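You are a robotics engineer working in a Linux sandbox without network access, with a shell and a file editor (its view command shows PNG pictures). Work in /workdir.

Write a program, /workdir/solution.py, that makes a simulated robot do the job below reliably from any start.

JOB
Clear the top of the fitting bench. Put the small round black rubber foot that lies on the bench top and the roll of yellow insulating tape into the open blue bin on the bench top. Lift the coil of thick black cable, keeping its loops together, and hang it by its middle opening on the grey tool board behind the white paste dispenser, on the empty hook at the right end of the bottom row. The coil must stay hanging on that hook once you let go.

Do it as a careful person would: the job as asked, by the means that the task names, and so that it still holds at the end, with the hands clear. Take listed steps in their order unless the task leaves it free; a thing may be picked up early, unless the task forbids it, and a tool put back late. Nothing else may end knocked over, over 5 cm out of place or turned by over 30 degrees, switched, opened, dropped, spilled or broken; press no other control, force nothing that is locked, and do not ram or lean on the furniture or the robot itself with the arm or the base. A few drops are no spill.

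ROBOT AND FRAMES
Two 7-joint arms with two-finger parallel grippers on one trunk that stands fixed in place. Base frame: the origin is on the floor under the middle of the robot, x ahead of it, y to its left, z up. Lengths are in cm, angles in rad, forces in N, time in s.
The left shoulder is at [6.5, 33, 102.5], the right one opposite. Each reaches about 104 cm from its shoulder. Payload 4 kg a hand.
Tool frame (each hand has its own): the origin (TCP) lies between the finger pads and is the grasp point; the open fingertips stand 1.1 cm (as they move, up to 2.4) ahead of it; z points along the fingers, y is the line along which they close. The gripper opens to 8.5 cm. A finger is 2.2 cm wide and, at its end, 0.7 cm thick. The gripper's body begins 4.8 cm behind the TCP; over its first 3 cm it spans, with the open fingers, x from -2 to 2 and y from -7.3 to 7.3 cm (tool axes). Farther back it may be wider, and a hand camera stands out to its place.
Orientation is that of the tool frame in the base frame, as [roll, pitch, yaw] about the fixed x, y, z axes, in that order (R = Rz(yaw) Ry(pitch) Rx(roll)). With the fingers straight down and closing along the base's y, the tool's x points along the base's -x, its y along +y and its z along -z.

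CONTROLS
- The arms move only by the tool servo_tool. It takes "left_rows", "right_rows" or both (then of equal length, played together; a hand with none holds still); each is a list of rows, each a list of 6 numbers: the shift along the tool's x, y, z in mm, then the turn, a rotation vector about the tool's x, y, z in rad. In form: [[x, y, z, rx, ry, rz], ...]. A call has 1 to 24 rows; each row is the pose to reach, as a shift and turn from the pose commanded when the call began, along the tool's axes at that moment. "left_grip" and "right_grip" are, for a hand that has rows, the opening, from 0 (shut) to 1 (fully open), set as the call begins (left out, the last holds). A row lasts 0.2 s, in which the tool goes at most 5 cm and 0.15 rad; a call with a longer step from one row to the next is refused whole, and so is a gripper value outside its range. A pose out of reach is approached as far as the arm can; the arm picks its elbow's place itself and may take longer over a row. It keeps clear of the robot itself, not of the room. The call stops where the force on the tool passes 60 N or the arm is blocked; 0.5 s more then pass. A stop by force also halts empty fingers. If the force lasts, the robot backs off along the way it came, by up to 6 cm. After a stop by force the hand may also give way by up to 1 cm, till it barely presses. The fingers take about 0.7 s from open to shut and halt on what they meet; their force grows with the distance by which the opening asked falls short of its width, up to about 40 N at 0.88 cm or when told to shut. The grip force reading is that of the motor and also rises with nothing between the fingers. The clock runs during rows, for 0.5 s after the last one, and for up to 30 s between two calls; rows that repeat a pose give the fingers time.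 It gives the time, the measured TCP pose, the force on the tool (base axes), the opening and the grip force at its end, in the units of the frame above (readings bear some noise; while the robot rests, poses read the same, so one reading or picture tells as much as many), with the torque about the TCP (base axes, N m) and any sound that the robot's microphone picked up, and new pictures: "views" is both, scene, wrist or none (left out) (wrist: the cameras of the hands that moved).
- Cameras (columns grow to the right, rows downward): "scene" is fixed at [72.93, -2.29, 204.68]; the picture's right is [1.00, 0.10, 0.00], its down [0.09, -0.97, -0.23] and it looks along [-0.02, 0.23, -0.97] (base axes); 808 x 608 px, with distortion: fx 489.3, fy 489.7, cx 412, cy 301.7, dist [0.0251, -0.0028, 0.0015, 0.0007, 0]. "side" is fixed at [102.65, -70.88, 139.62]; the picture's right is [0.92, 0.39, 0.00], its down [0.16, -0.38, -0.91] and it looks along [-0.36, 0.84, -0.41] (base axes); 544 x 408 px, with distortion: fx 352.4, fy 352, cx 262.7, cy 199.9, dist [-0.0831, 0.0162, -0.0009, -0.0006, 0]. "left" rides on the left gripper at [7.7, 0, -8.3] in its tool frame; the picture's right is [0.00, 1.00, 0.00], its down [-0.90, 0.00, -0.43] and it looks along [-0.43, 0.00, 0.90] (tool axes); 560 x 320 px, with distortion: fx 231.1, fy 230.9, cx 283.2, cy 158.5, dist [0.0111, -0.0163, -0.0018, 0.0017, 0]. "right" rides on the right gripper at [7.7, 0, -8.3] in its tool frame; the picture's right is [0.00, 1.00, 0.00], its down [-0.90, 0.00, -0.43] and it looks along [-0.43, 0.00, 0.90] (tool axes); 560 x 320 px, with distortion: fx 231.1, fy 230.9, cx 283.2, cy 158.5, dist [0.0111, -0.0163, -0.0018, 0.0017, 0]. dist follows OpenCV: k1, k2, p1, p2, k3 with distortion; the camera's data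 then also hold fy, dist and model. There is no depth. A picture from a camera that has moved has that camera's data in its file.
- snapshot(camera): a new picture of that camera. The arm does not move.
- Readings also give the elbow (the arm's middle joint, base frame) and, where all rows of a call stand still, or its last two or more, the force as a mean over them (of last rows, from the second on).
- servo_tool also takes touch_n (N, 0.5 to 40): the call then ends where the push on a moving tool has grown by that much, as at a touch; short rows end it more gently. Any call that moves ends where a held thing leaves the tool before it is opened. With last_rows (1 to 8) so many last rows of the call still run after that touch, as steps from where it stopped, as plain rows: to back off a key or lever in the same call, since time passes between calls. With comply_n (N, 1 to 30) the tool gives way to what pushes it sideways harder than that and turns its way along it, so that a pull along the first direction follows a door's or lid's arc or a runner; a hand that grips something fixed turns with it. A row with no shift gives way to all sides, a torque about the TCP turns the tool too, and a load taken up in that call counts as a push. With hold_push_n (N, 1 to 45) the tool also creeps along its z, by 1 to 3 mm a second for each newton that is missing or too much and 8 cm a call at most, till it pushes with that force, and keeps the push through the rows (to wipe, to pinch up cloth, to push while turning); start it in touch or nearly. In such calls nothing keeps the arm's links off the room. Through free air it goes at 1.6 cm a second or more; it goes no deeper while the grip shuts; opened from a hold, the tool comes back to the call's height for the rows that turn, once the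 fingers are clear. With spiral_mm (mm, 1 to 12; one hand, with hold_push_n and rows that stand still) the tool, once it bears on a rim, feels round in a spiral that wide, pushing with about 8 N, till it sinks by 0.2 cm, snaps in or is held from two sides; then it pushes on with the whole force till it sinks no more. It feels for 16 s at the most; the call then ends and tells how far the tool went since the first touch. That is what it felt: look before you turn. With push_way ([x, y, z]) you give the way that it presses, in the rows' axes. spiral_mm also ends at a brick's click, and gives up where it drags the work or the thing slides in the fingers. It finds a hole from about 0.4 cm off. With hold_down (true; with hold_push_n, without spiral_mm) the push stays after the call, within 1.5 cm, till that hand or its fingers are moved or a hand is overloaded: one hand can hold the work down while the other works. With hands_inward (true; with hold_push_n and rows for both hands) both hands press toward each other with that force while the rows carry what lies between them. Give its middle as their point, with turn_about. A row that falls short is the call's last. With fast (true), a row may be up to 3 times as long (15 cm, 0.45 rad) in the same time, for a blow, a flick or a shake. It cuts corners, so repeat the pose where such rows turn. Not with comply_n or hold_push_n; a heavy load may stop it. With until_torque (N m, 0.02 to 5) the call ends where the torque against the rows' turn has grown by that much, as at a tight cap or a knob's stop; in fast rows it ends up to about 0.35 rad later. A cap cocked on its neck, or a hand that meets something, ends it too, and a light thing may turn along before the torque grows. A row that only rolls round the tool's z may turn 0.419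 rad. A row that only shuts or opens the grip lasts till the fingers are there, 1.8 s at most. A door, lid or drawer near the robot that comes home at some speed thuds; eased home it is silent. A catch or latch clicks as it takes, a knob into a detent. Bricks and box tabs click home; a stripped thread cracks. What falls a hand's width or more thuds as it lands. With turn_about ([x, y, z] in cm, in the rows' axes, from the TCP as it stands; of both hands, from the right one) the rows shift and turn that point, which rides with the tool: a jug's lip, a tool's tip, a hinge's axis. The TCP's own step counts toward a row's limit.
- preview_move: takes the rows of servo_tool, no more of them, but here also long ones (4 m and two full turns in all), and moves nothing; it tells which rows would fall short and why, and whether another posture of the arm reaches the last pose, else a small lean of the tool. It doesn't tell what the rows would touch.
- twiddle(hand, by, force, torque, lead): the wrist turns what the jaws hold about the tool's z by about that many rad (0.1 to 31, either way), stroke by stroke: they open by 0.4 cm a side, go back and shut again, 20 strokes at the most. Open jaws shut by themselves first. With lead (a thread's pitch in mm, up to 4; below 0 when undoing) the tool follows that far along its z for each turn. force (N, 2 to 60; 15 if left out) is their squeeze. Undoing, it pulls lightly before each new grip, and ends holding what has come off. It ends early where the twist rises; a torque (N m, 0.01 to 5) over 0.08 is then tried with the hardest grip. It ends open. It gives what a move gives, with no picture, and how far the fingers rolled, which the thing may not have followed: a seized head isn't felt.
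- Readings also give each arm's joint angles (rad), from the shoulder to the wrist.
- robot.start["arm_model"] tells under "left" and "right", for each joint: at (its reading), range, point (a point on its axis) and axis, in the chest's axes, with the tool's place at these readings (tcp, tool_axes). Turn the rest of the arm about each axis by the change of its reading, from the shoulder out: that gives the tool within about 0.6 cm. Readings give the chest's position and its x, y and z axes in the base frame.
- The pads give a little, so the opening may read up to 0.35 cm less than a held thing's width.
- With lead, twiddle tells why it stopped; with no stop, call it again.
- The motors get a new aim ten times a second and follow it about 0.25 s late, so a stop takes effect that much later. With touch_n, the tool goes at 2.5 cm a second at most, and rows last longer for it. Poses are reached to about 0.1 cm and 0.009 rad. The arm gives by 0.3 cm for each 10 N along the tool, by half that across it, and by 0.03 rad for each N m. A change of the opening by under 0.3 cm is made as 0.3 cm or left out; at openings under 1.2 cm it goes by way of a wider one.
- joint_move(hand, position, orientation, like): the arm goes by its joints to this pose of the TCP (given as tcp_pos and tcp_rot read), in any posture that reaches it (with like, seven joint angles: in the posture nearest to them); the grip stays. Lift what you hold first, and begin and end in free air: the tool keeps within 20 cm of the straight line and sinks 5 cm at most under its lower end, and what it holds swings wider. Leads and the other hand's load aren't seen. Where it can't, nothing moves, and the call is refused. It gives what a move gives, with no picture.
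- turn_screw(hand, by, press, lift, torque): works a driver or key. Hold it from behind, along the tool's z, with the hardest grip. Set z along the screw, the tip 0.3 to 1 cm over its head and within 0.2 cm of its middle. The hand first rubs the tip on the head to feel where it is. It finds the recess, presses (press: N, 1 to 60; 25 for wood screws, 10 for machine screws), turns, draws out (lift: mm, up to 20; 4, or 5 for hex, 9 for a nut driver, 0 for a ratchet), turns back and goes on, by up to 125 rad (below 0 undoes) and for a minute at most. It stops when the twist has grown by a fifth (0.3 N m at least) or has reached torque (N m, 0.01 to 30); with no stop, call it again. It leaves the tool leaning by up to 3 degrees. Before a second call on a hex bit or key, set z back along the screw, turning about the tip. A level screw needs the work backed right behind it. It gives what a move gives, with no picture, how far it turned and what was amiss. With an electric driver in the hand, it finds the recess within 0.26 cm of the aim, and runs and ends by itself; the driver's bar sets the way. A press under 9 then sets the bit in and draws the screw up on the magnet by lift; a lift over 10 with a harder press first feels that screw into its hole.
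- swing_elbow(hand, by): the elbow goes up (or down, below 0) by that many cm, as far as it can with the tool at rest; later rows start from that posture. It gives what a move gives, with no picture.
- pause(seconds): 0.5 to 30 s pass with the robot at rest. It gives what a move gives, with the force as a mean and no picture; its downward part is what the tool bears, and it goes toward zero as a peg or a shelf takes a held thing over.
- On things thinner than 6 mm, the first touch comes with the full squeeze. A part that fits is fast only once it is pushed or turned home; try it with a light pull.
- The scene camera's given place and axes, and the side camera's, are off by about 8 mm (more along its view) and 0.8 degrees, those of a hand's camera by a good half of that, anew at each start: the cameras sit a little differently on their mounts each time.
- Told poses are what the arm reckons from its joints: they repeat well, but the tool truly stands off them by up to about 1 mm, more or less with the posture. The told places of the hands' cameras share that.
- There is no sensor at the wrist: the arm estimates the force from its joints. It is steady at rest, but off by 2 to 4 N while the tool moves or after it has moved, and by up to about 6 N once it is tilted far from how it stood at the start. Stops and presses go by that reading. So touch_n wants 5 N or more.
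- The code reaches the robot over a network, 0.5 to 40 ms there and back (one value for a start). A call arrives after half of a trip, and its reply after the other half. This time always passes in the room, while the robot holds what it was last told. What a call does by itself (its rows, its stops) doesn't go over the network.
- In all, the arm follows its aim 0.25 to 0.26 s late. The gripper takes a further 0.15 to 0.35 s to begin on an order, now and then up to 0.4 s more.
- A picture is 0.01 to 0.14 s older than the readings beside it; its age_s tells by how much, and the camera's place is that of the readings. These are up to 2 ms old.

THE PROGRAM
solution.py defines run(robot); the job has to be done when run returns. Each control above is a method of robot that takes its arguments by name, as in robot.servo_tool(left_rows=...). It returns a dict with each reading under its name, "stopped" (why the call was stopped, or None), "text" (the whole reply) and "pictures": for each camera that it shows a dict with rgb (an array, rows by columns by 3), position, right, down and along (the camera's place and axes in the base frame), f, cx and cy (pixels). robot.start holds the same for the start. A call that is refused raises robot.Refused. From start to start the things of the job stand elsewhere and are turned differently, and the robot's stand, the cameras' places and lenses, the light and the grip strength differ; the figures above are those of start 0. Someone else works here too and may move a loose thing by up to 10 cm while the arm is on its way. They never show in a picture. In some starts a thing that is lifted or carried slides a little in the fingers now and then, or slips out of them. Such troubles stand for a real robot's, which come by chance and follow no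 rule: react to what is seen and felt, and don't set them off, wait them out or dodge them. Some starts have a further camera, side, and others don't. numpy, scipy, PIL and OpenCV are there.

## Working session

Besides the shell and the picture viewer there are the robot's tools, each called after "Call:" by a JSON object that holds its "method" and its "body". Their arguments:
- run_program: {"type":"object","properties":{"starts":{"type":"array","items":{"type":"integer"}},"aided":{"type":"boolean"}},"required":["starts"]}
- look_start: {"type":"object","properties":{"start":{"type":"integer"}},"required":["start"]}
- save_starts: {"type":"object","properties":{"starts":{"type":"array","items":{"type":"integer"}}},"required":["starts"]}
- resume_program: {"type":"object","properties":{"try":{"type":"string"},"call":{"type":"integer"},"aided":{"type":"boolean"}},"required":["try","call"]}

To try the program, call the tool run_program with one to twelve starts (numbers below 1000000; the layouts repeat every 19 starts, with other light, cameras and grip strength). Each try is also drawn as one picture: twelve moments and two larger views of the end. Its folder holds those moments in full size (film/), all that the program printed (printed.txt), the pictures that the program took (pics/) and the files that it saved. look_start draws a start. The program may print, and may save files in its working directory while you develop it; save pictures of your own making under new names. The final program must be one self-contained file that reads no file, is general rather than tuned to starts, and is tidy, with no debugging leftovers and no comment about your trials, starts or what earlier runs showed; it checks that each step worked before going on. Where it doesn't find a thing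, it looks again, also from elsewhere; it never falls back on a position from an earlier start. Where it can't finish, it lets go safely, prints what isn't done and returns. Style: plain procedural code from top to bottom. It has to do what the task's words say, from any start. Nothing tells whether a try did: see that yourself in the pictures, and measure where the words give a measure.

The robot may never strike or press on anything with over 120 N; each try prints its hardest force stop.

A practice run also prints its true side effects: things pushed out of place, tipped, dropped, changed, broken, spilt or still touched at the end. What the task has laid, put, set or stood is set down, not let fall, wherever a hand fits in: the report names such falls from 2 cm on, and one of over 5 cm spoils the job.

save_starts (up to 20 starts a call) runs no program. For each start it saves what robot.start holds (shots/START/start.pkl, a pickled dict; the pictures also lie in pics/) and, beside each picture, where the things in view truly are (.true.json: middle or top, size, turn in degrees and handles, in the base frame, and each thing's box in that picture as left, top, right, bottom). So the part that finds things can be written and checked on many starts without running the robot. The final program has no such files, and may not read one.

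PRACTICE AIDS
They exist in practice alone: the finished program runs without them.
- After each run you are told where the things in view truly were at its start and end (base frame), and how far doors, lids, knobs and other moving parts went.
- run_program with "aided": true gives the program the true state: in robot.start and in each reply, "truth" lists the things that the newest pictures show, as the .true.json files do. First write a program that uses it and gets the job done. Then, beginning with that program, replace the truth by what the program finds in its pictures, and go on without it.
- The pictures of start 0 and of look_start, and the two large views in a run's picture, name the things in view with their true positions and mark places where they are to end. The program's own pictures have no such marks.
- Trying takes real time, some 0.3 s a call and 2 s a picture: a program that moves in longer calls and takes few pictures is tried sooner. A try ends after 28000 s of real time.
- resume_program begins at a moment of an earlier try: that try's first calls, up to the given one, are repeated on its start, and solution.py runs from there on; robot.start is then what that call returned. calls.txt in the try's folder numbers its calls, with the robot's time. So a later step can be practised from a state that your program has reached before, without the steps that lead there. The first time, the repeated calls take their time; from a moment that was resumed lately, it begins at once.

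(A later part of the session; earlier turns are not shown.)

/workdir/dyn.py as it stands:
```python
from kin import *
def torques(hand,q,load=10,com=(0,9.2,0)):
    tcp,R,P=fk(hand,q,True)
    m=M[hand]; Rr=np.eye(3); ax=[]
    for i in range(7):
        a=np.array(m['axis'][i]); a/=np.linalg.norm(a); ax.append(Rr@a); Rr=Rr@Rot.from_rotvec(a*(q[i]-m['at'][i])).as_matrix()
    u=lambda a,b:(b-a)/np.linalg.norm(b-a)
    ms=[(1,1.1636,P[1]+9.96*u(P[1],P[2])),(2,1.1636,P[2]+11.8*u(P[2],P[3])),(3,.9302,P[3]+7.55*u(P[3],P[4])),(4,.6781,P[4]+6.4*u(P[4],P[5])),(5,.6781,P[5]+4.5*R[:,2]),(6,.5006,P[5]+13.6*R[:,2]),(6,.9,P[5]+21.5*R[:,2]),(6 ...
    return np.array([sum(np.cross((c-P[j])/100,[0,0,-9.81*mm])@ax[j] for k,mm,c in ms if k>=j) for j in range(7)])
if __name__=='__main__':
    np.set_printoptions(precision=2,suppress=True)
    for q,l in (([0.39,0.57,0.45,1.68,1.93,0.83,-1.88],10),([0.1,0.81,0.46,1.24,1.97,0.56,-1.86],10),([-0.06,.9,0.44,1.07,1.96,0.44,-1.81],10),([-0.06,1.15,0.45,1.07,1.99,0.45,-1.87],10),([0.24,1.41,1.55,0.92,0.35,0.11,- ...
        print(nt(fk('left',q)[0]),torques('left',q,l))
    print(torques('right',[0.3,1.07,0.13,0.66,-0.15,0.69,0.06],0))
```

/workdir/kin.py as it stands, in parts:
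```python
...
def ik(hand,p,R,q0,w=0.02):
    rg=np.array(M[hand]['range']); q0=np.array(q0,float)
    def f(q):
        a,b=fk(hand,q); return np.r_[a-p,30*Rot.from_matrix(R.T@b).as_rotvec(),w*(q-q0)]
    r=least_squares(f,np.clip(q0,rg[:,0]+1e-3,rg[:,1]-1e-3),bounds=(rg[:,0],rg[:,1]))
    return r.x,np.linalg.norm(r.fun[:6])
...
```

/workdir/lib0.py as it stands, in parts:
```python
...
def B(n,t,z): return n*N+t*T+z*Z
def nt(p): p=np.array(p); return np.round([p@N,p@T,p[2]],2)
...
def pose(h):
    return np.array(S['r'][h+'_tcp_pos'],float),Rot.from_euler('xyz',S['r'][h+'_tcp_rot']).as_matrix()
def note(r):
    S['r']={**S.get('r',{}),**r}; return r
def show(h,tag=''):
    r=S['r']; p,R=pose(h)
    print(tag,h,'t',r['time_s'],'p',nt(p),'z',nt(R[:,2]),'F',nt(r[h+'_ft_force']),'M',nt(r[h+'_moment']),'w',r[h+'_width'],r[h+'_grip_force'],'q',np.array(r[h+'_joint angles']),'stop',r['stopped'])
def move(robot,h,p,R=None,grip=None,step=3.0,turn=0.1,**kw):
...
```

```bash
cd /workdir; cat > opt1.py <<'E'
from dyn import *
from scipy.optimize import minimize
np.set_printoptions(precision=2,suppress=True,linewidth=170)
def rv(v): return Rot.from_rotvec(v).as_matrix()
def toolpose(ht,phi,beta,gam,yaw=0,dz=3.5):
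    # coil plane: up, right; axis toward board. phi: grasp angle CCW from the top; beta: tool turn about closing axis; gam: bottom swung toward robot
    Rg=rv(yaw*Z)@rv(-gam*T)
    if (Rg@Z)@N<0: Rg=rv(yaw*Z)@rv(gam*T)
    up=Rg@Z; rt=Rg@T; ax=Rg@N
    top=B(119.7,ht,118+dz+2.0); C=top-10.4*up
    rad=np.cos(phi)*up-np.sin(phi)*rt; r=1/np.hypot(np.cos(phi)/10.4,np.sin(phi)/8.7)
    g=C+r*rad; y=-rad; x=np.cross(y,ax)
    R=np.column_stack([x,y,ax])@rv([0,beta,0])
    return g,R,C
def best(g,R,C,load=10):
    out=[]
    for q0 in ([0,.9,.4,1.1,1.9,.5,-1.8],[.3,1.4,1.5,1.0,.3,.2,-1.5],[-.6,1.4,-1.5,1.0,.3,.2,1.5]):
        q,e=ik('left',g,R,q0)
        if e>.1: out.append((np.nan,q)); continue
        out.append((torques('left',q,load,R.T@(C-g))[1],q))
    return out
if __name__=='__main__':
  for ht in (9.4,19.4):
    for phi,beta,gam in [(50,0,0),(90,0,0),(135,0,0),(180,0,0),(90,0,30),(90,30,30),(90,45,45),(90,45,60),(90,60,60),(90,60,80),(135,0,30),(135,30,30),(135,45,45),(135,45,60),(180,0,30),(180,0,45),(150,45,45),(120,50,70)]:
        g,R,C=toolpose(ht,*np.radians([phi,beta,gam]))
        o=best(g,R,C); o0=best(g,R,C,0)
        print(ht,(phi,beta,gam),'tcp',nt(g),'z',nt(R[:,2]),'tau',np.array([a for a,_ in o]),'free',np.array([a for a,_ in o0]),'q4',round(o[0][1][3],2))
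E
python3 opt1.py
```

```text
9.4 (50, 0, 0) tcp [119.7    2.28 119.08] z [ 1. -0.  0.] tau [36.93 35.54 37.02] free [27.46 26.75 27.8 ] q4 0.88
9.4 (90, 0, 0) tcp [119.7   0.7 113.1] z [ 1. -0.  0.] tau [37.43 35.23 36.7 ] free [27.79 26.53 27.74] q4 0.97
9.4 (135, 0, 0) tcp [119.7    2.73 106.43] z [ 1. -0.  0.] tau [37.91 35.52 37.41] free [28.37 26.89 28.25] q4 0.97
9.4 (180, 0, 0) tcp [119.7   9.4 102.7] z [ 1. -0.  0.] tau [36.33 36.37 38.93] free [27.93 27.95 29.36] q4 0.85
9.4 (90, 0, 30) tcp [114.5    0.7  114.49] z [ 0.87 -0.   -0.5 ] tau [35.62 35.29 36.26] free [26.57 26.25 27.47] q4 0.7
9.4 (90, 30, 30) tcp [114.5    0.7  114.49] z [1. 0. 0.] tau [34.87 31.75 33.71] free [25.72 24.01 25.55] q4 1.22
9.4 (90, 45, 45) tcp [112.35   0.7  116.15] z [ 1. -0.  0.] tau [33.71 30.33 32.49] free [24.78 22.97 24.63] q4 1.3
9.4 (90, 45, 60) tcp [110.69   0.7  118.3 ] z [ 0.97  0.   -0.26] tau [32.45 31.28 31.91] free [23.72 23.   24.11] q4 1.17
9.4 (90, 60, 60) tcp [110.69   0.7  118.3 ] z [ 1. -0. -0.] tau [32.75 29.2  31.52] free [23.97 22.12 23.89] q4 1.34
9.4 (90, 60, 80) tcp [109.46   0.7  121.69] z [ 0.94 -0.   -0.34] tau [32.1  31.25 32.  ] free [23.47 22.86 24.18] q4 1.05
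9.4 (135, 0, 30) tcp [111.16   2.73 108.71] z [ 0.87 -0.   -0.5 ] tau [34.64 33.68 34.87] free [25.51 24.91 26.28] q4 1.0
9.4 (135, 30, 30) tcp [111.16   2.73 108.71] z [ 0.93 -0.35 -0.13] tau [34.92 32.09 36.53] free [26.33 24.89 27.49] q4 1.01
9.4 (135, 45, 45) tcp [107.63   2.73 111.43] z [ 0.85 -0.5  -0.15] tau [34.58 31.92 36.52] free [26.27 24.98 27.59] q4 0.88
9.4 (135, 45, 60) tcp [104.91   2.73 114.96] z [ 0.79 -0.5  -0.36] tau [34.24 32.03 35.98] free [25.84 24.82 27.2 ] q4 0.71
9.4 (180, 0, 30) tcp [109.3    9.4  105.49] z [ 0.87 -0.   -0.5 ] tau [34.94 33.01 36.11] free [25.91 24.96 27.12] q4 1.01
9.4 (180, 0, 45) tcp [104.99   9.4  108.79] z [ 0.71 -0.   -0.71] tau [34.53 33.08 35.93] free [25.6  24.94 27.04] q4 0.74
9.4 (150, 45, 45) tcp [106.29   4.46 110.09] z [ 0.75 -0.61 -0.25] tau [36.32 34.84 37.51] free [27.9  27.22 28.69] q4 0.47
9.4 (120, 50, 70) tcp [105.68   1.57 118.4 ] z [ 0.84 -0.38 -0.38] tau [33.15 30.65 34.76] free [24.66 23.42 26.11] q4 0.84
19.4 (50, 0, 0) tcp [119.7   12.28 119.08] z [ 1. -0.  0.] tau [39.15 38.35 39.59] free [29.24 28.8  29.7 ] q4 0.56
19.4 (90, 0, 0) tcp [119.7  10.7 113.1] z [ 1. -0.  0.] tau [38.87 37.55 39.16] free [29.   28.26 29.43] q4 0.73
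19.4 (135, 0, 0) tcp [119.7   12.73 106.43] z [ 1. -0.  0.] tau [39.64 37.79 39.7 ] free [29.71 28.63 29.87] q4 0.71
19.4 (180, 0, 0) tcp [119.7  19.4 102.7] z [ 1. -0.  0.] tau [39.76 39.75 41.07] free [30.39 30.39 31.1 ] q4 0.4
19.4 (90, 0, 30) tcp [114.5   10.7  114.49] z [ 0.87 -0.   -0.5 ] tau [37.91 37.53 38.48] free [28.41 28.13 28.99] q4 0.32
19.4 (90, 30, 30) tcp [114.5   10.7  114.49] z [1. 0. 0.] tau [36.34 33.93 36.35] free [26.98 25.68 27.36] q4 1.02
19.4 (90, 45, 45) tcp [112.35  10.7  116.15] z [ 1. -0.  0.] tau [35.23 32.52 35.22] free [26.08 24.65 26.52] q4 1.1
19.4 (90, 45, 60) tcp [110.69  10.7  118.3 ] z [ 0.97  0.   -0.26] tau [34.68 33.2  34.93] free [25.55 24.68 26.26] q4 0.95
19.4 (90, 60, 60) tcp [110.69  10.7  118.3 ] z [ 1. -0. -0.] tau [34.29 31.44 34.36] free [25.32 23.85 25.86] q4 1.15
19.4 (90, 60, 80) tcp [109.46  10.7  121.69] z [ 0.94 -0.   -0.34] tau [34.35 33.14 35.01] free [25.31 24.56 26.3 ] q4 0.81
19.4 (135, 0, 30) tcp [111.16  12.73 108.71] z [ 0.87 -0.   -0.5 ] tau [36.79 35.62 37.49] free [27.28 26.63 28.14] q4 0.73
19.4 (135, 30, 30) tcp [111.16  12.73 108.71] z [ 0.93 -0.35 -0.13] tau [37.75 35.96 38.87] free [28.62 27.72 29.37] q4 0.6
19.4 (135, 45, 45) tcp [107.63  12.73 111.43] z [ 0.85 -0.5  -0.15] tau [37.82 36.91 38.51] free [28.93 28.5  29.39] q4 0.29
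19.4 (135, 45, 60) tcp [104.91  12.73 114.96] z [ 0.79 -0.5  -0.36] tau [nan nan nan] free [nan nan nan] q4 0.03
19.4 (180, 0, 30) tcp [109.3   19.4  105.49] z [ 0.87 -0.   -0.5 ] tau [37.46 35.89 38.47] free [28.06 27.34 28.96] q4 0.66
19.4 (180, 0, 45) tcp [104.99  19.4  108.79] z [ 0.71 -0.   -0.71] tau [37.39 36.99 37.75] free [28.17 27.99 28.53] q4 0.17
19.4 (150, 45, 45) tcp [106.29  14.46 110.09] z [ 0.75 -0.61 -0.25] tau [nan nan nan] free [nan nan nan] q4 0.03
19.4 (120, 50, 70) tcp [105.68  11.57 118.4 ] z [ 0.84 -0.38 -0.38] tau [36.2  35.3  37.04] free [27.35 26.93 28.04] q4 0.31
```

```bash
cd /workdir; cat > ex5.py <<'E'
def run(robot):
    note(robot.start); show('left')
    p,R=pose('left')
    for k in range(3):
        r=note(robot.swing_elbow(hand='left',by=-12)); show('left','swing'); print(nt(r['left_elbow']), r['text'].split('\n')[-1])
    move(robot,'left',p-4*T,R,step=1)
    for k in range(14):
        r=move(robot,'left',p-4*T+(k+1)*N,R,step=0.5)
        if r['stopped']: print(r['text']); break
        if k%2==1:
            r=move(robot,'left',p-4*T+(k+1)*N+2*Z,R,step=0.5)
            r=move(robot,'left',p-4*T+(k+1)*N,R,step=0.5)
            print(nt(r['left_elbow']))
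            if r['stopped']: print(r['text']); break
E
cat lib0.py ex5.py > solution.py
```

```text
(no output)
```

Call:
{"method": "resume_program", "body": {"try": "006_start0", "call": 17}}

```text
start 0: the program ran to its end; ended at 84 s after 12 calls; force stops 0; side effects: s coil is still touched; picture: runs/008_start0/film.png
truly, at the start (base frame, cm): rubber foot middle [62.9, 13.0, 78.8], turned 26.0 degrees; parts bin middle [95.6, -9.1, 82.8], turned 45.0 degrees; insulating tape middle [70.1, 4.3, 78.9], turned 135.0 degrees; tied cable coil middle [51.2, 35.6, 81.2], turned 135.0 degrees; bottom right middle tool board hook top [98.2, 70.7, 117.7], turned -45.0 degrees; paste dispenser lever middle [57.2, 57.2, 116.5], turned to -0.0 degrees (shut 0.0, open 70.0); paste dispenser ram middle [52.7, 59.8, 100.0], slid to -0.0 (shut 0.0, open 6.0)
truly, at the end (base frame, cm): rubber foot middle [62.9, 13.0, 78.8], turned 26.0 degrees; parts bin middle [95.6, -9.1, 82.8], turned 45.0 degrees; insulating tape middle [70.1, 4.3, 78.9], turned 135.0 degrees; tied cable coil middle [91.3, 63.2, 98.1], turned -77.0 degrees; bottom right middle tool board hook top [98.2, 70.7, 117.7], turned -45.0 degrees; nut driver middle [83.9, 81.4, 127.6], turned -120.0 degrees; rubber mallet middle [72.8, 95.5, 102.6], turned -136.0 degrees; mains cord middle [106.6, 54.6, 79.3]; paste dispenser lever middle [57.2, 57.2, 116.5], turned to -0.0 degrees (shut 0.0, open 70.0); paste dispenser ram middle [52.7, 59.8, 100.0], slid to -0.0 (shut 0.0, open 6.0); cross screwdriver middle [74.1, 96.8, 128.6], turned 16.0 degrees; driver controller middle [105.7, 39.2, 84.1], turned -45.0 degrees; driver controller torque dial middle [97.1, 35.6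, 82.0], turned to 0.0 degrees (shut 0.0, open 240.0)
truly, parts that move: paste dispenser lever turns from 0 (shut) to 70 (open) degrees: -0 at the start, -0 to -0 on the way, -0 at the end; paste dispenser ram slides from 0 (shut) to 60 (open) mm: -0 at the start, -0 to -0 on the way, -0 at the end; driver controller torque dial turns from 0 (shut) to 240 (open) degrees: 0 at the start, 0 to 0 on the way, 0 at the end
w 3.44 32.5 q [-0.74  1.18 -1.46  1.27  2.76  1.29 -1.02] stop None
move left t 74.2 p [106.58  12.3  119.37] z [1.   0.01 0.01] F [-1.56  1.7  -9.8 ] M [ 0.69 -0.07  0.55] w 3.44 32.0 q [-0.73  1.2  -1.45  1.24  2.76  1.26 -1.02] stop None
move left t 76.6 p [106.55  12.28 121.57] z [1.   0.01 0.01] F [-0.92 -0.21 -9.8 ] M [ 0.66 -0.15  0.41] w 3.44 32.2 q [-0.73  1.18 -1.47  1.21  2.73  1.25 -0.98] stop None
move left t 78.3 p [106.6  12.3 119.5] z [1.   0.01 0.  ] F [-1.56 -0.14 -8.4 ] M [ 0.68 -0.28  0.39] w 3.44 33.0 q [-0.73  1.2  -1.46  1.23  2.76  1.27 -1.01] stop None
[ 66.62 -17.97 118.1 ]
move left t 79.7 p [107.61  12.36 119.48] z [1.   0.01 0.  ] F [-1.77  0.78 -9.8 ] M [ 0.66 -0.17  0.49] w 3.44 32.8 q [-0.72  1.21 -1.45  1.19  2.76  1.24 -1.  ] stop None
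move left t 81.0 p [108.61  12.25 119.5 ] z [1.   0.   0.01] F [  0.57   1.56 -11.1 ] M [0.65 0.23 0.61] w 3.44 32.6 q [-0.71  1.22 -1.45  1.16  2.76  1.2  -0.99] stop None
move left t 83.2 p [110.08  12.38 113.69] z [ 1.    0.01 -0.08] F [ -2.19   0.92 -10.3 ] M [0.64 0.19 0.46] w 3.44 32.7 q [-0.71  1.28 -1.46  1.13  2.74  1.18 -0.96] stop stopped in row 6 (left hand): the arm was blocked; the commanded pose is now the measured one
move left t 84.3 p [110.58  12.43 103.33] z [ 0.98  0.01 -0.22] F [ -3.46  -1.2  -16.  ] M [0.74 0.35 0.05] w 3.44 32.1 q [-0.71  1.4  -1.46  1.14  2.71  1.19 -0.97] stop stopped in row 3 (left hand): the arm was blocked (forearm on something outside); the commanded pose is now the measured one
[ 68.86 -17.25 110.41]
time_s: 84.3
left_tcp_pos: [86.98, 69.4, 103.33]
left_tcp_rot: [-1.974, -0.986, -0.455]
left_ft_force: [-3.3, -1.6, -16.0]
left_moment: [0.77, 0.27, 0.05]
left_width: 3.44
left_grip_force: 32.1
left_joint angles: [-0.714, 1.396, -1.456, 1.136, 2.71, 1.185, -0.967]
left_elbow: [36.49, 60.89, 110.41]
right_tcp_pos: [56.62, -21.2, 117.98]
right_tcp_rot: [-3.142, -0.543, 0.786]
right_ft_force: [-0.7, -0.7, 0.7]
right_moment: [0.14, -0.01, -0.09]
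right_width: 8.51
right_grip_force: 0.1
right_joint angles: [-0.026, 0.188, -0.047, 1.361, -0.384, 1.21, 0.834]
right_elbow: [13.81, -33.79, 143.81]
left joints allow a turn about the tool's z of: [6.283, -2.443]
the left forearm leant on something, up to 26 N
chest position: [0.05, 0.01, 102.48]
chest axes: [[1.0, 0.0, -0.0005], [0.0, 1.0, -0.0001], [0.0005, 0.0001, 1.0]]
stops so far: 3
stopped in row 3 (left hand): the arm was blocked (forearm on something outside); the commanded pose is now the measured one
```

```bash
cd /workdir; cat > tq.py <<'E'
import sys,re
from dyn import *
np.set_printoptions(precision=1,suppress=True)
for l in open(sys.argv[1]):
    m=re.search(r'(left|right) t .*p (\[.*?\]).* F (\[.*?\]).* w (\S+) .*q \[(.*?)\] stop (.*)',l)
    if m:
        q=[float(x) for x in m[5].split()]
        ld=float(sys.argv[2]) if len(sys.argv)>2 else 10
        print(l.split()[0],m[1],m[2],'F',m[3],'q',m[5],'tau2 %.1f'%torques(m[1],q,ld)[1],m[6][:50])
    elif not re.match(r'(left|right|chest|time)',l): print(l.rstrip()[:200])
E
python3 tq.py runs/008*/printed.txt
```

```text
left left [104.61  16.29 119.5 ] F [ -1.06   1.77 -11.  ] q  0.1   0.8   0.46  1.24  1.96  0.56 -1.85 tau2 32.0 None
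swing left [104.62  16.24 119.57] F [-2.55  0.42 -8.2 ] q -0.63  1.15 -1.34  1.2   2.69  1.29 -1.08 tau2 33.0 None
[ 65.39 -14.21 120.3 ] chest axes: [[1.0, 0.0, -0.0003], [0.0, 1.0, -0.0002], [0.0003, 0.0002, 1.0]]
swing left [104.69  16.29 119.01] F [ -1.77   1.77 -10.4 ] q -0.61  1.43 -1.84  1.21  3.05  1.4  -0.72 tau2 33.8 None
[ 68.79 -13.36 109.22] chest axes: [[1.0, 0.0, -0.0003], [0.0, 1.0, -0.0002], [0.0003, 0.0002, 1.0]]
swing left [104.81  16.28 118.58] F [-3.54 -0.99 -8.9 ] q -0.62  1.43 -1.84  1.21  3.05  1.4  -0.72 tau2 33.8 None
[ 68.81 -13.37 109.  ] chest axes: [[1.0, 0.0, -0.0003], [0.0, 1.0, -0.0002], [0.0003, 0.0002, 1.0]]
move left [105.66  12.3  113.55] F [ -0.71   0.14 -10.1 ] q -0.73  1.41 -1.71  1.31  2.92  1.39 -0.84 tau2 32.7 stopped in row 6 (left hand): the arm was blocked;
move left [105.32  12.34 120.9 ] F [ -0.85   1.27 -10.1 ] q -0.74  1.18 -1.46  1.27  2.76  1.29 -1.02 tau2 32.0 None
move left [106.58  12.3  119.37] F [-1.56  1.7  -9.8 ] q -0.73  1.2  -1.45  1.24  2.76  1.26 -1.02 tau2 32.6 None
move left [106.55  12.28 121.57] F [-0.92 -0.21 -9.8 ] q -0.73  1.18 -1.47  1.21  2.73  1.25 -0.98 tau2 32.6 None
move left [106.6  12.3 119.5] F [-1.56 -0.14 -8.4 ] q -0.73  1.2  -1.46  1.23  2.76  1.27 -1.01 tau2 32.7 None
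[ 66.62 -17.97 118.1 ]
move left [107.61  12.36 119.48] F [-1.77  0.78 -9.8 ] q -0.72  1.21 -1.45  1.19  2.76  1.24 -1.   tau2 33.2 None
move left [108.61  12.25 119.5 ] F [  0.57   1.56 -11.1 ] q -0.71  1.22 -1.45  1.16  2.76  1.2  -0.99 tau2 33.6 None
move left [110.08  12.38 113.69] F [ -2.19   0.92 -10.3 ] q -0.71  1.28 -1.46  1.13  2.74  1.18 -0.96 tau2 34.3 stopped in row 6 (left hand): the arm was blocked;
move left [110.58  12.43 103.33] F [ -3.46  -1.2  -16.  ] q -0.71  1.4  -1.46  1.14  2.71  1.19 -0.97 tau2 34.8 stopped in row 3 (left hand): the arm was blocked 
[ 68.86 -17.25 110.41]
the left forearm leant on something, up to 26 N
stops so far: 3
stopped in row 3 (left hand): the arm was blocked (forearm on something outside); the commanded pose is now the measured one
```

```bash
cd /workdir; cat > opt2.py <<'E'
from dyn import *
from scipy.optimize import minimize
import sys
np.set_printoptions(precision=2,suppress=True,linewidth=190)
def rv(v): return Rot.from_rotvec(v).as_matrix()
SH=np.array([6,33,102.48])
def toolpose(ht,phi,beta,alpha,gam,roll,dz=3.0,nn=119.3):
    Rg=rv(roll*N)@rv(-gam*T)
    if (Rg@Z)@N*gam<0: Rg=rv(roll*N)@rv(gam*T)
    up=Rg@Z; rt=Rg@T; ax=Rg@N
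    top=B(nn,ht,118+dz+2.0); C=top-10.4*up
    rad=np.cos(phi)*up-np.sin(phi)*rt; r=1/np.hypot(np.cos(phi)/10.4,np.sin(phi)/8.7)
    g=C+r*rad; y=-rad; x=np.cross(y,ax)
    R=np.column_stack([x,y,ax])@rv([alpha,0,0])@rv([0,beta,0])
    return g,R,C
def tau(g,R,C,psi,load=10):
    W=g-31*R[:,2]; d=np.linalg.norm(W-SH); u=(W-SH)/d
    over=max(0,d-72.5); d=min(d,72.5)
    a=(d*d+42.08**2-31.43**2)/(2*d); h=np.sqrt(42.08**2-a*a)
    s=np.cross(u,Z); s/=np.linalg.norm(s); v=np.cross(s,u)
    E=SH+a*u+h*(np.cos(psi)*v+np.sin(psi)*s)
    e=(E-SH)/42.08; f=(W-E)/np.linalg.norm(W-E); z=R[:,2]
    m=1.1636*(9.96+32.8)*e+.9302*(E-SH+7.55*f)+.6781*(E-SH+27.2*f)+.6781*(W-SH+4.5*z)+.5006*(W-SH+13.6*z)+.9*(W-SH+21.5*z)+load/9.81*(C-SH)
    eh=e*[1,1,0]; eh/=np.linalg.norm(eh)
    return .0981*m@eh+5*over,d
if __name__=='__main__':
  rng=np.random.default_rng(0)
  for ht in (19.4,9.4):
    for bb,aa,gg in [(0,0,0),(0,0,90),(20,0,90),(30,0,90),(40,0,90),(45,0,90),(0,20,90),(0,30,90),(0,45,90),(30,20,90),(30,30,90),(20,20,90)]:
        bd=np.radians([(-270,270),(-bb,bb),(-aa,aa),(0,gg),(-25,25),(-150,150)])
        f=lambda v:tau(*toolpose(ht,*v[:5]),v[5])[0]
        r=min((minimize(f,rng.uniform(bd[:,0],bd[:,1]),bounds=bd) for _ in range(14)),key=lambda r:r.fun)
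        g,R,C=toolpose(ht,*r.x[:5])
        print(ht,(bb,aa,gg),'tau %.1f'%r.fun,'phi,beta,alpha,gam,roll,psi',np.degrees(r.x).round(),'tcp',nt(g),'z',nt(R[:,2]),'d %.1f'%tau(g,R,C,r.x[5])[1])
E
python3 opt2.py
```

```text
19.4 (0, 0, 0) tau 36.3 phi,beta,alpha,gam,roll,psi [-231.    0.    0.    0.   25.   80.] tcp [119.3    6.01 111.39] z [ 1. -0. -0.] d 66.3
19.4 (0, 0, 90) tau 33.9 phi,beta,alpha,gam,roll,psi [160.   0.   0.  25.  25.  72.] tcp [110.94   8.57 108.12] z [ 0.91 -0.18 -0.38] d 66.7
19.4 (20, 0, 90) tau 33.3 phi,beta,alpha,gam,roll,psi [116.  20.   0.  31.  25.  73.] tcp [111.88   6.91 115.23] z [ 0.96 -0.23 -0.14] d 66.0
19.4 (30, 0, 90) tau 32.6 phi,beta,alpha,gam,roll,psi [106.  30.   0.  38.  25.  72.] tcp [111.39   7.45 117.39] z [ 0.98 -0.19 -0.08] d 65.0
19.4 (40, 0, 90) tau 32.0 phi,beta,alpha,gam,roll,psi [101.  40.   0.  45.  25.  71.] tcp [110.68   8.03 118.94] z [ 0.99 -0.16 -0.04] d 64.0
19.4 (45, 0, 90) tau 31.7 phi,beta,alpha,gam,roll,psi [100.  45.   0.  49.  25.  70.] tcp [110.32   8.32 119.63] z [ 0.99 -0.14 -0.02] d 63.6
19.4 (0, 20, 90) tau 30.4 phi,beta,alpha,gam,roll,psi [-196.    0.  -20.   40.   25.   68.] tcp [106.22  10.27 110.26] z [ 0.93 -0.06 -0.37] d 61.9
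19.4 (0, 30, 90) tau 29.0 phi,beta,alpha,gam,roll,psi [-195.    0.  -30.   48.   25.   65.] tcp [104.3   11.18 111.78] z [ 0.94 -0.01 -0.34] d 60.0
19.4 (0, 45, 90) tau 27.3 phi,beta,alpha,gam,roll,psi [166.   0. -45.  58.  25.  62.] tcp [101.98  12.58 114.41] z [ 0.95  0.06 -0.29] d 57.9
19.4 (30, 20, 90) tau 30.2 phi,beta,alpha,gam,roll,psi [-181.  -30.  -20.   67.  -25.  -63.] tcp [100.17  22.71 115.53] z [ 0.59  0.73 -0.36] d 62.7
19.4 (30, 30, 90) tau 28.9 phi,beta,alpha,gam,roll,psi [176. -30. -30.  73. -25. -62.] tcp [ 99.48  21.41 117.08] z [ 0.61  0.73 -0.32] d 61.2
19.4 (20, 20, 90) tau 30.3 phi,beta,alpha,gam,roll,psi [139.  20. -20.  43.  25.  69.] tcp [107.27   8.28 114.01] z [ 0.96 -0.15 -0.22] d 62.0
9.4 (0, 0, 0) tau 34.7 phi,beta,alpha,gam,roll,psi [121.   0.   0.   0.  25.  77.] tcp [119.3   -4.02 112.56] z [ 1. -0. -0.] d 63.4
9.4 (0, 0, 90) tau 31.0 phi,beta,alpha,gam,roll,psi [167.   0.   0.  31.  25.  68.] tcp [108.94  -0.19 108.08] z [ 0.86 -0.21 -0.46] d 63.5
9.4 (20, 0, 90) tau 30.4 phi,beta,alpha,gam,roll,psi [126.  20.   0.  36.  25.  69.] tcp [109.87  -2.7  114.57] z [ 0.92 -0.33 -0.22] d 62.9
9.4 (30, 0, 90) tau 29.8 phi,beta,alpha,gam,roll,psi [115.  30.   0.  43.  25.  68.] tcp [109.62  -2.31 117.08] z [ 0.94 -0.3  -0.15] d 62.0
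9.4 (40, 0, 90) tau 29.2 phi,beta,alpha,gam,roll,psi [-154.  -40.    0.   64.  -25.  -64.] tcp [101.85  16.95 117.28] z [ 0.59  0.76 -0.27] d 61.9
9.4 (45, 0, 90) tau 28.8 phi,beta,alpha,gam,roll,psi [-150.  -45.    0.   68.  -25.  -63.] tcp [101.71  16.87 118.68] z [ 0.59  0.78 -0.22] d 61.5
9.4 (0, 20, 90) tau 27.6 phi,beta,alpha,gam,roll,psi [169.   0. -20.  46.  25.  63.] tcp [104.58   1.62 110.8 ] z [ 0.9  -0.13 -0.42] d 59.1
9.4 (0, 30, 90) tau 26.2 phi,beta,alpha,gam,roll,psi [170.   0. -30.  53.  25.  60.] tcp [102.87   2.54 112.53] z [ 0.91 -0.09 -0.39] d 57.4
9.4 (0, 45, 90) tau 24.5 phi,beta,alpha,gam,roll,psi [170.   0. -45.  63.  25.  57.] tcp [100.89   3.92 115.38] z [ 0.94 -0.03 -0.34] d 55.4
9.4 (30, 20, 90) tau 27.3 phi,beta,alpha,gam,roll,psi [-175.  -30.  -20.   67.  -25.  -60.] tcp [100.2   13.64 116.06] z [ 0.63  0.69 -0.36] d 59.7
9.4 (30, 30, 90) tau 26.1 phi,beta,alpha,gam,roll,psi [-178.  -30.  -30.   73.  -25.  -58.] tcp [ 99.45  12.38 117.56] z [ 0.65  0.68 -0.32] d 58.3
9.4 (20, 20, 90) tau 27.5 phi,beta,alpha,gam,roll,psi [-214.   20.  -20.   48.   25.   64.] tcp [105.5   -0.77 114.25] z [ 0.93 -0.24 -0.28] d 59.2
```

```bash
cd /workdir; ls; cat lib0.py; echo ------; cat ex4.py; echo ------; cat kin.py; echo -----; cat dyn.py
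```

```text
camlib.py
dyn.py
ex1.py
ex2.py
ex3.py
ex4.py
ex5.py
kin.py
lib0.py
mont.py
opt1.py
opt2.py
pics
runs
sheet.py
sheet2.py
shots
solution.py
start0
tab.py
tq.py
v
z1.py
z2.py
z3.py
z4.py
import numpy as np, cv2, pickle
from scipy.spatial.transform import Rotation as Rot
np.set_printoptions(precision=2,suppress=True,linewidth=160)
N=np.array([1,1,0])/2**.5; T=np.array([1,-1,0])/2**.5; Z=np.array([0,0,1.])
def B(n,t,z): return n*N+t*T+z*Z
def nt(p): p=np.array(p); return np.round([p@N,p@T,p[2]],2)
S={}
def frame(z,x):
    z=np.array(z,float); z/=np.linalg.norm(z); x=np.array(x,float); x=x-z*(x@z); x/=np.linalg.norm(x)
    return np.column_stack([x,np.cross(z,x),z])
def pose(h):
    return np.array(S['r'][h+'_tcp_pos'],float),Rot.from_euler('xyz',S['r'][h+'_tcp_rot']).as_matrix()
def note(r):
    S['r']={**S.get('r',{}),**r}; return r
def show(h,tag=''):
    r=S['r']; p,R=pose(h)
    print(tag,h,'t',r['time_s'],'p',nt(p),'z',nt(R[:,2]),'F',nt(r[h+'_ft_force']),'M',nt(r[h+'_moment']),'w',r[h+'_width'],r[h+'_grip_force'],'q',np.array(r[h+'_joint angles']),'stop',r['stopped'])
def move(robot,h,p,R=None,grip=None,step=3.0,turn=0.1,**kw):
    p0,R0=pose(h)
    if R is None: R=R0
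    d=R0.T@(np.array(p)-p0); w=Rot.from_matrix(R0.T@R).as_rotvec()
    n=int(max(1,np.ceil(np.linalg.norm(d)/step),np.ceil(np.linalg.norm(w)/turn)))
    m=min(n,23)
    rows=[list(np.r_[d*10,w]*(i+1)/n) for i in range(m)]
    if m==n: rows.append(rows[-1])
    a={h+'_rows':rows}
    if grip is not None: a[h+'_grip']=grip
    k2=dict(kw)
    if m<n: k2.pop('views',None)
    r=note(robot.servo_tool(**a,**k2))
    if m<n and not r['stopped']: return move(robot,h,p,R,None,step,turn,**kw)
    show(h,'move')
    return r
def jmove(robot,h,p,R,like):
    r=note(robot.joint_move(hand=h,position=list(p),orientation=list(Rot.from_matrix(R).as_euler('xyz')),like=list(like)))
    show(h,'jmove'); return r
def grip(robot,h,g,**kw):
    r=note(robot.servo_tool(**{h+'_rows':[[0]*6]*2,h+'_grip':g},**kw)); show(h,'grip'); return r
def truth(r):
    return {t['name']:t for t in r.get('truth',[])}
------
def rz(a): return Rot.from_rotvec(a*Z).as_matrix()
def rim(th,a=10.4,b=8.7):
    d=np.array([np.cos(th),np.sin(th),0]); r=1/np.hypot(d[0]/a,d[1]/b); p=r*d
    n=np.array([p[0]/a/a,p[1]/b/b,0]); return p,n/np.linalg.norm(n)
def rep(r,tag):
    c=truth(r).get('tied cable coil'); p,R=pose('left')
    if c: print('   COIL',tag,'world',nt(c['centre']),'inhand',R.T@(np.array(c['centre'])-p),'yaw',c['yaw'],'tilt',c['tilt'],c['foot_top_z'])
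    else: print('   COIL',tag,'unseen')
def run(robot):
    note(robot.start); tr=truth(robot.start)
    hook=np.array(tr['bottom right middle tool board hook']['top']); hn,ht,hz=nt(hook)
    r=jmove(robot,'right',B(25,55,118),frame(-Z+.6*N,N),[0.3,0.3,0,1.3,0,1.,0.5])
    r=jmove(robot,'left',B(58,5,120),frame(-Z+.4*N,N),[0.3,0.3,0.4,1.3,0,1.3,-.7])
    move(robot,'left',B(66,8,122),frame(N,Z),views='wrist')
    move(robot,'left',B(80,ht+2,118),frame(N+.1*Z,Z))
    move(robot,'left',B(104,ht+4,114),frame(N+.1*Z,Z),views='wrist')
    move(robot,'left',B(104,ht-5,114),frame(N+.1*Z,Z),views='wrist')
    move(robot,'left',B(85,ht,118),frame(N,Z))
    r=move(robot,'left',B(62,ht-3,108),frame(-Z+.4*N,N),views='both')
    for k in range(2):
        c=truth(r)['tied cable coil']; C=np.array(c['centre']); Rc=rz(np.radians(c['yaw']))
        opts=[]
        for th in (230,50):
            p,n=rim(np.radians(th)); g=C+Rc@p; y=-Rc@n; x=np.cross(y,-Z)
            a=np.arctan2(np.cross(N+T,x)[2],(N+T)@x)
            lever=B(80,ht-19.4,0); cl=np.linalg.norm((g-lever)[:2])
            opts.append((abs(a)+(10 if cl<16 else 0),th,g,x,a))
        _,th,g,x,a=min(opts,key=lambda o:o[0]); g[2]=80.5
        print('grasp',th,np.degrees(a),nt(g))
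        R=frame(-Z,x)
        r=move(robot,'left',g+(22 if k==0 else 10)*Z,R,grip=0.85,views='wrist'); rep(r,'above')
    r=move(robot,'left',g,R,touch_n=8,views='wrist'); rep(r,'down')
    grip(robot,'left',0); r=grip(robot,'left',0,views='wrist'); rep(r,'gripped')
    p,R=pose('left'); inR=R.T@Rc; inp=R.T@(np.array(truth(r)['tied cable coil']['centre'])-p)
    r=move(robot,'left',g+12*Z,R,step=2,views='wrist'); rep(r,'lifted')
    R1=frame(-Z,N+T)
    r=move(robot,'left',B(64,ht,96)-R1@inp,R1,step=2,turn=.08,views='wrist'); rep(r,'turned')
    ph,_=rim(np.radians(th-50),8.6,6.9); up=ph/np.linalg.norm(ph)
    Rh=np.column_stack([Z,np.cross(-N,Z),-N])@np.column_stack([up,np.cross(Z,up),Z]).T
    R2=Rh@inR.T
    def at(n,dt,dz): return B(n,ht+dt,hz+dz)-Rh@ph-R2@inp
    r=move(robot,'left',at(88,5,4),R2,step=2,turn=.08,views='both'); rep(r,'upright')
    r=move(robot,'left',at(104,4,4),R2,step=2,views='wrist'); rep(r,'near')
    r=move(robot,'left',at(111,0,4),R2,step=2,views='wrist'); rep(r,'front')
    r=move(robot,'left',at(120,0,4),R2,step=0.6,touch_n=8,views='wrist'); rep(r,'board')
    note(robot.pause(seconds=0.5)); show('left','pause')
    p,_=pose('left')
    r=move(robot,'left',p-0.2*N-5*Z,R2,step=0.3,touch_n=8,views='wrist'); rep(r,'lowered')
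    note(robot.pause(seconds=0.5)); show('left','pause')
    w=S['r']['left_width']
    r=grip(robot,'left',(w+.6)/8.5); r=grip(robot,'left',(w+2)/8.5,views='wrist'); rep(r,'open')
    p,R=pose('left')
    r=move(robot,'left',p-8*N,R,step=1,views='wrist'); rep(r,'back')
    r=move(robot,'left',B(98,ht,118),frame(N,Z),views='both'); rep(r,'look')
    r=move(robot,'left',B(70,ht+3,118),frame(N-.3*Z,Z),views='both'); rep(r,'end')
------
import pickle,numpy as np
from scipy.spatial.transform import Rotation as Rot
from scipy.optimize import least_squares
D=pickle.load(open('/workdir/shots/0/start.pkl','rb'))
M=D['arm_model']; CH=np.array([0,0,102.48])
N=np.array([1,1,0])/2**.5; T=np.array([1,-1,0])/2**.5; Z=np.array([0,0,1.])
def B(n,t,z): return n*N+t*T+z*Z
def nt(p): p=np.array(p); return np.round([p@N,p@T,p[2]],2)
def fk(hand,q,pts=False):
    m=M[hand]; R=np.eye(3); p=np.zeros(3); P=[]
    for i in range(7):
        a=np.array(m['axis'][i]); a=a/np.linalg.norm(a); c=np.array(m['point'][i])
        P.append(R@c+p+CH)
        Ri=Rot.from_rotvec(a*(q[i]-m['at'][i])).as_matrix()
        p=R@(c-Ri@c)+p; R=R@Ri
    tcp=R@np.array(m['tcp'])+p+CH; Rt=R@np.array(m['tool_axes']).T
    return (tcp,Rt,P) if pts else (tcp,Rt)
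def frame(z,x):
    z=np.array(z,float); z/=np.linalg.norm(z); x=np.array(x,float); x=x-z*(x@z); x/=np.linalg.norm(x)
    return np.column_stack([x,np.cross(z,x),z])
def ik(hand,p,R,q0,w=0.02):
    rg=np.array(M[hand]['range']); q0=np.array(q0,float)
    def f(q):
        a,b=fk(hand,q); return np.r_[a-p,30*Rot.from_matrix(R.T@b).as_rotvec(),w*(q-q0)]
    r=least_squares(f,np.clip(q0,rg[:,0]+1e-3,rg[:,1]-1e-3),bounds=(rg[:,0],rg[:,1]))
    return r.x,np.linalg.norm(r.fun[:6])
if __name__=='__main__':
    np.set_printoptions(precision=2,suppress=True)
    for h in ('left','right'):
        print(h,fk(h,np.zeros(7),True))
    # candidates
    for h,p,R,q0 in [
      ('left',B(60,0,115),frame(-Z,N),[0,0.3,0,1.3,0,1.5,0]),
      ('left',B(60,0,115),frame(-Z,N),[0,-0.3,0,1.3,0,1.5,0]),
      ('left',B(95,19,120),frame(N,Z),[0,0.7,0,1.3,0,0,0]),
      ('right',B(55,35,105),frame(-Z+.7*N,N),[0.6,0.5,0,1.,0,1.,0]),
      ('right',B(62,70,82),frame(-Z+.8*N+.3*T,N),[0.4,1.3,0,.3,0,1.,0]),
      ]:
        q,e=ik(h,p,R,q0); print(h,q,e,[nt(x) for x in fk(h,q,True)[2][3:6:2]])
-----
from kin import *
def torques(hand,q,load=10,com=(0,9.2,0)):
    tcp,R,P=fk(hand,q,True)
    m=M[hand]; Rr=np.eye(3); ax=[]
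    for i in range(7):
        a=np.array(m['axis'][i]); a/=np.linalg.norm(a); ax.append(Rr@a); Rr=Rr@Rot.from_rotvec(a*(q[i]-m['at'][i])).as_matrix()
    u=lambda a,b:(b-a)/np.linalg.norm(b-a)
    ms=[(1,1.1636,P[1]+9.96*u(P[1],P[2])),(2,1.1636,P[2]+11.8*u(P[2],P[3])),(3,.9302,P[3]+7.55*u(P[3],P[4])),(4,.6781,P[4]+6.4*u(P[4],P[5])),(5,.6781,P[5]+4.5*R[:,2]),(6,.5006,P[5]+13.6*R[:,2]),(6,.9,P[5]+21.5*R[:,2]),(6,load/9.81,tcp+R@np.array(com))]
    return np.array([sum(np.cross((c-P[j])/100,[0,0,-9.81*mm])@ax[j] for k,mm,c in ms if k>=j) for j in range(7)])
if __name__=='__main__':
    np.set_printoptions(precision=2,suppress=True)
    for q,l in (([0.39,0.57,0.45,1.68,1.93,0.83,-1.88],10),([0.1,0.81,0.46,1.24,1.97,0.56,-1.86],10),([-0.06,.9,0.44,1.07,1.96,0.44,-1.81],10),([-0.06,1.15,0.45,1.07,1.99,0.45,-1.87],10),([0.24,1.41,1.55,0.92,0.35,0.11,-1.76],0)):
        print(nt(fk('left',q)[0]),torques('left',q,l))
    print(torques('right',[0.3,1.07,0.13,0.66,-0.15,0.69,0.06],0))
```

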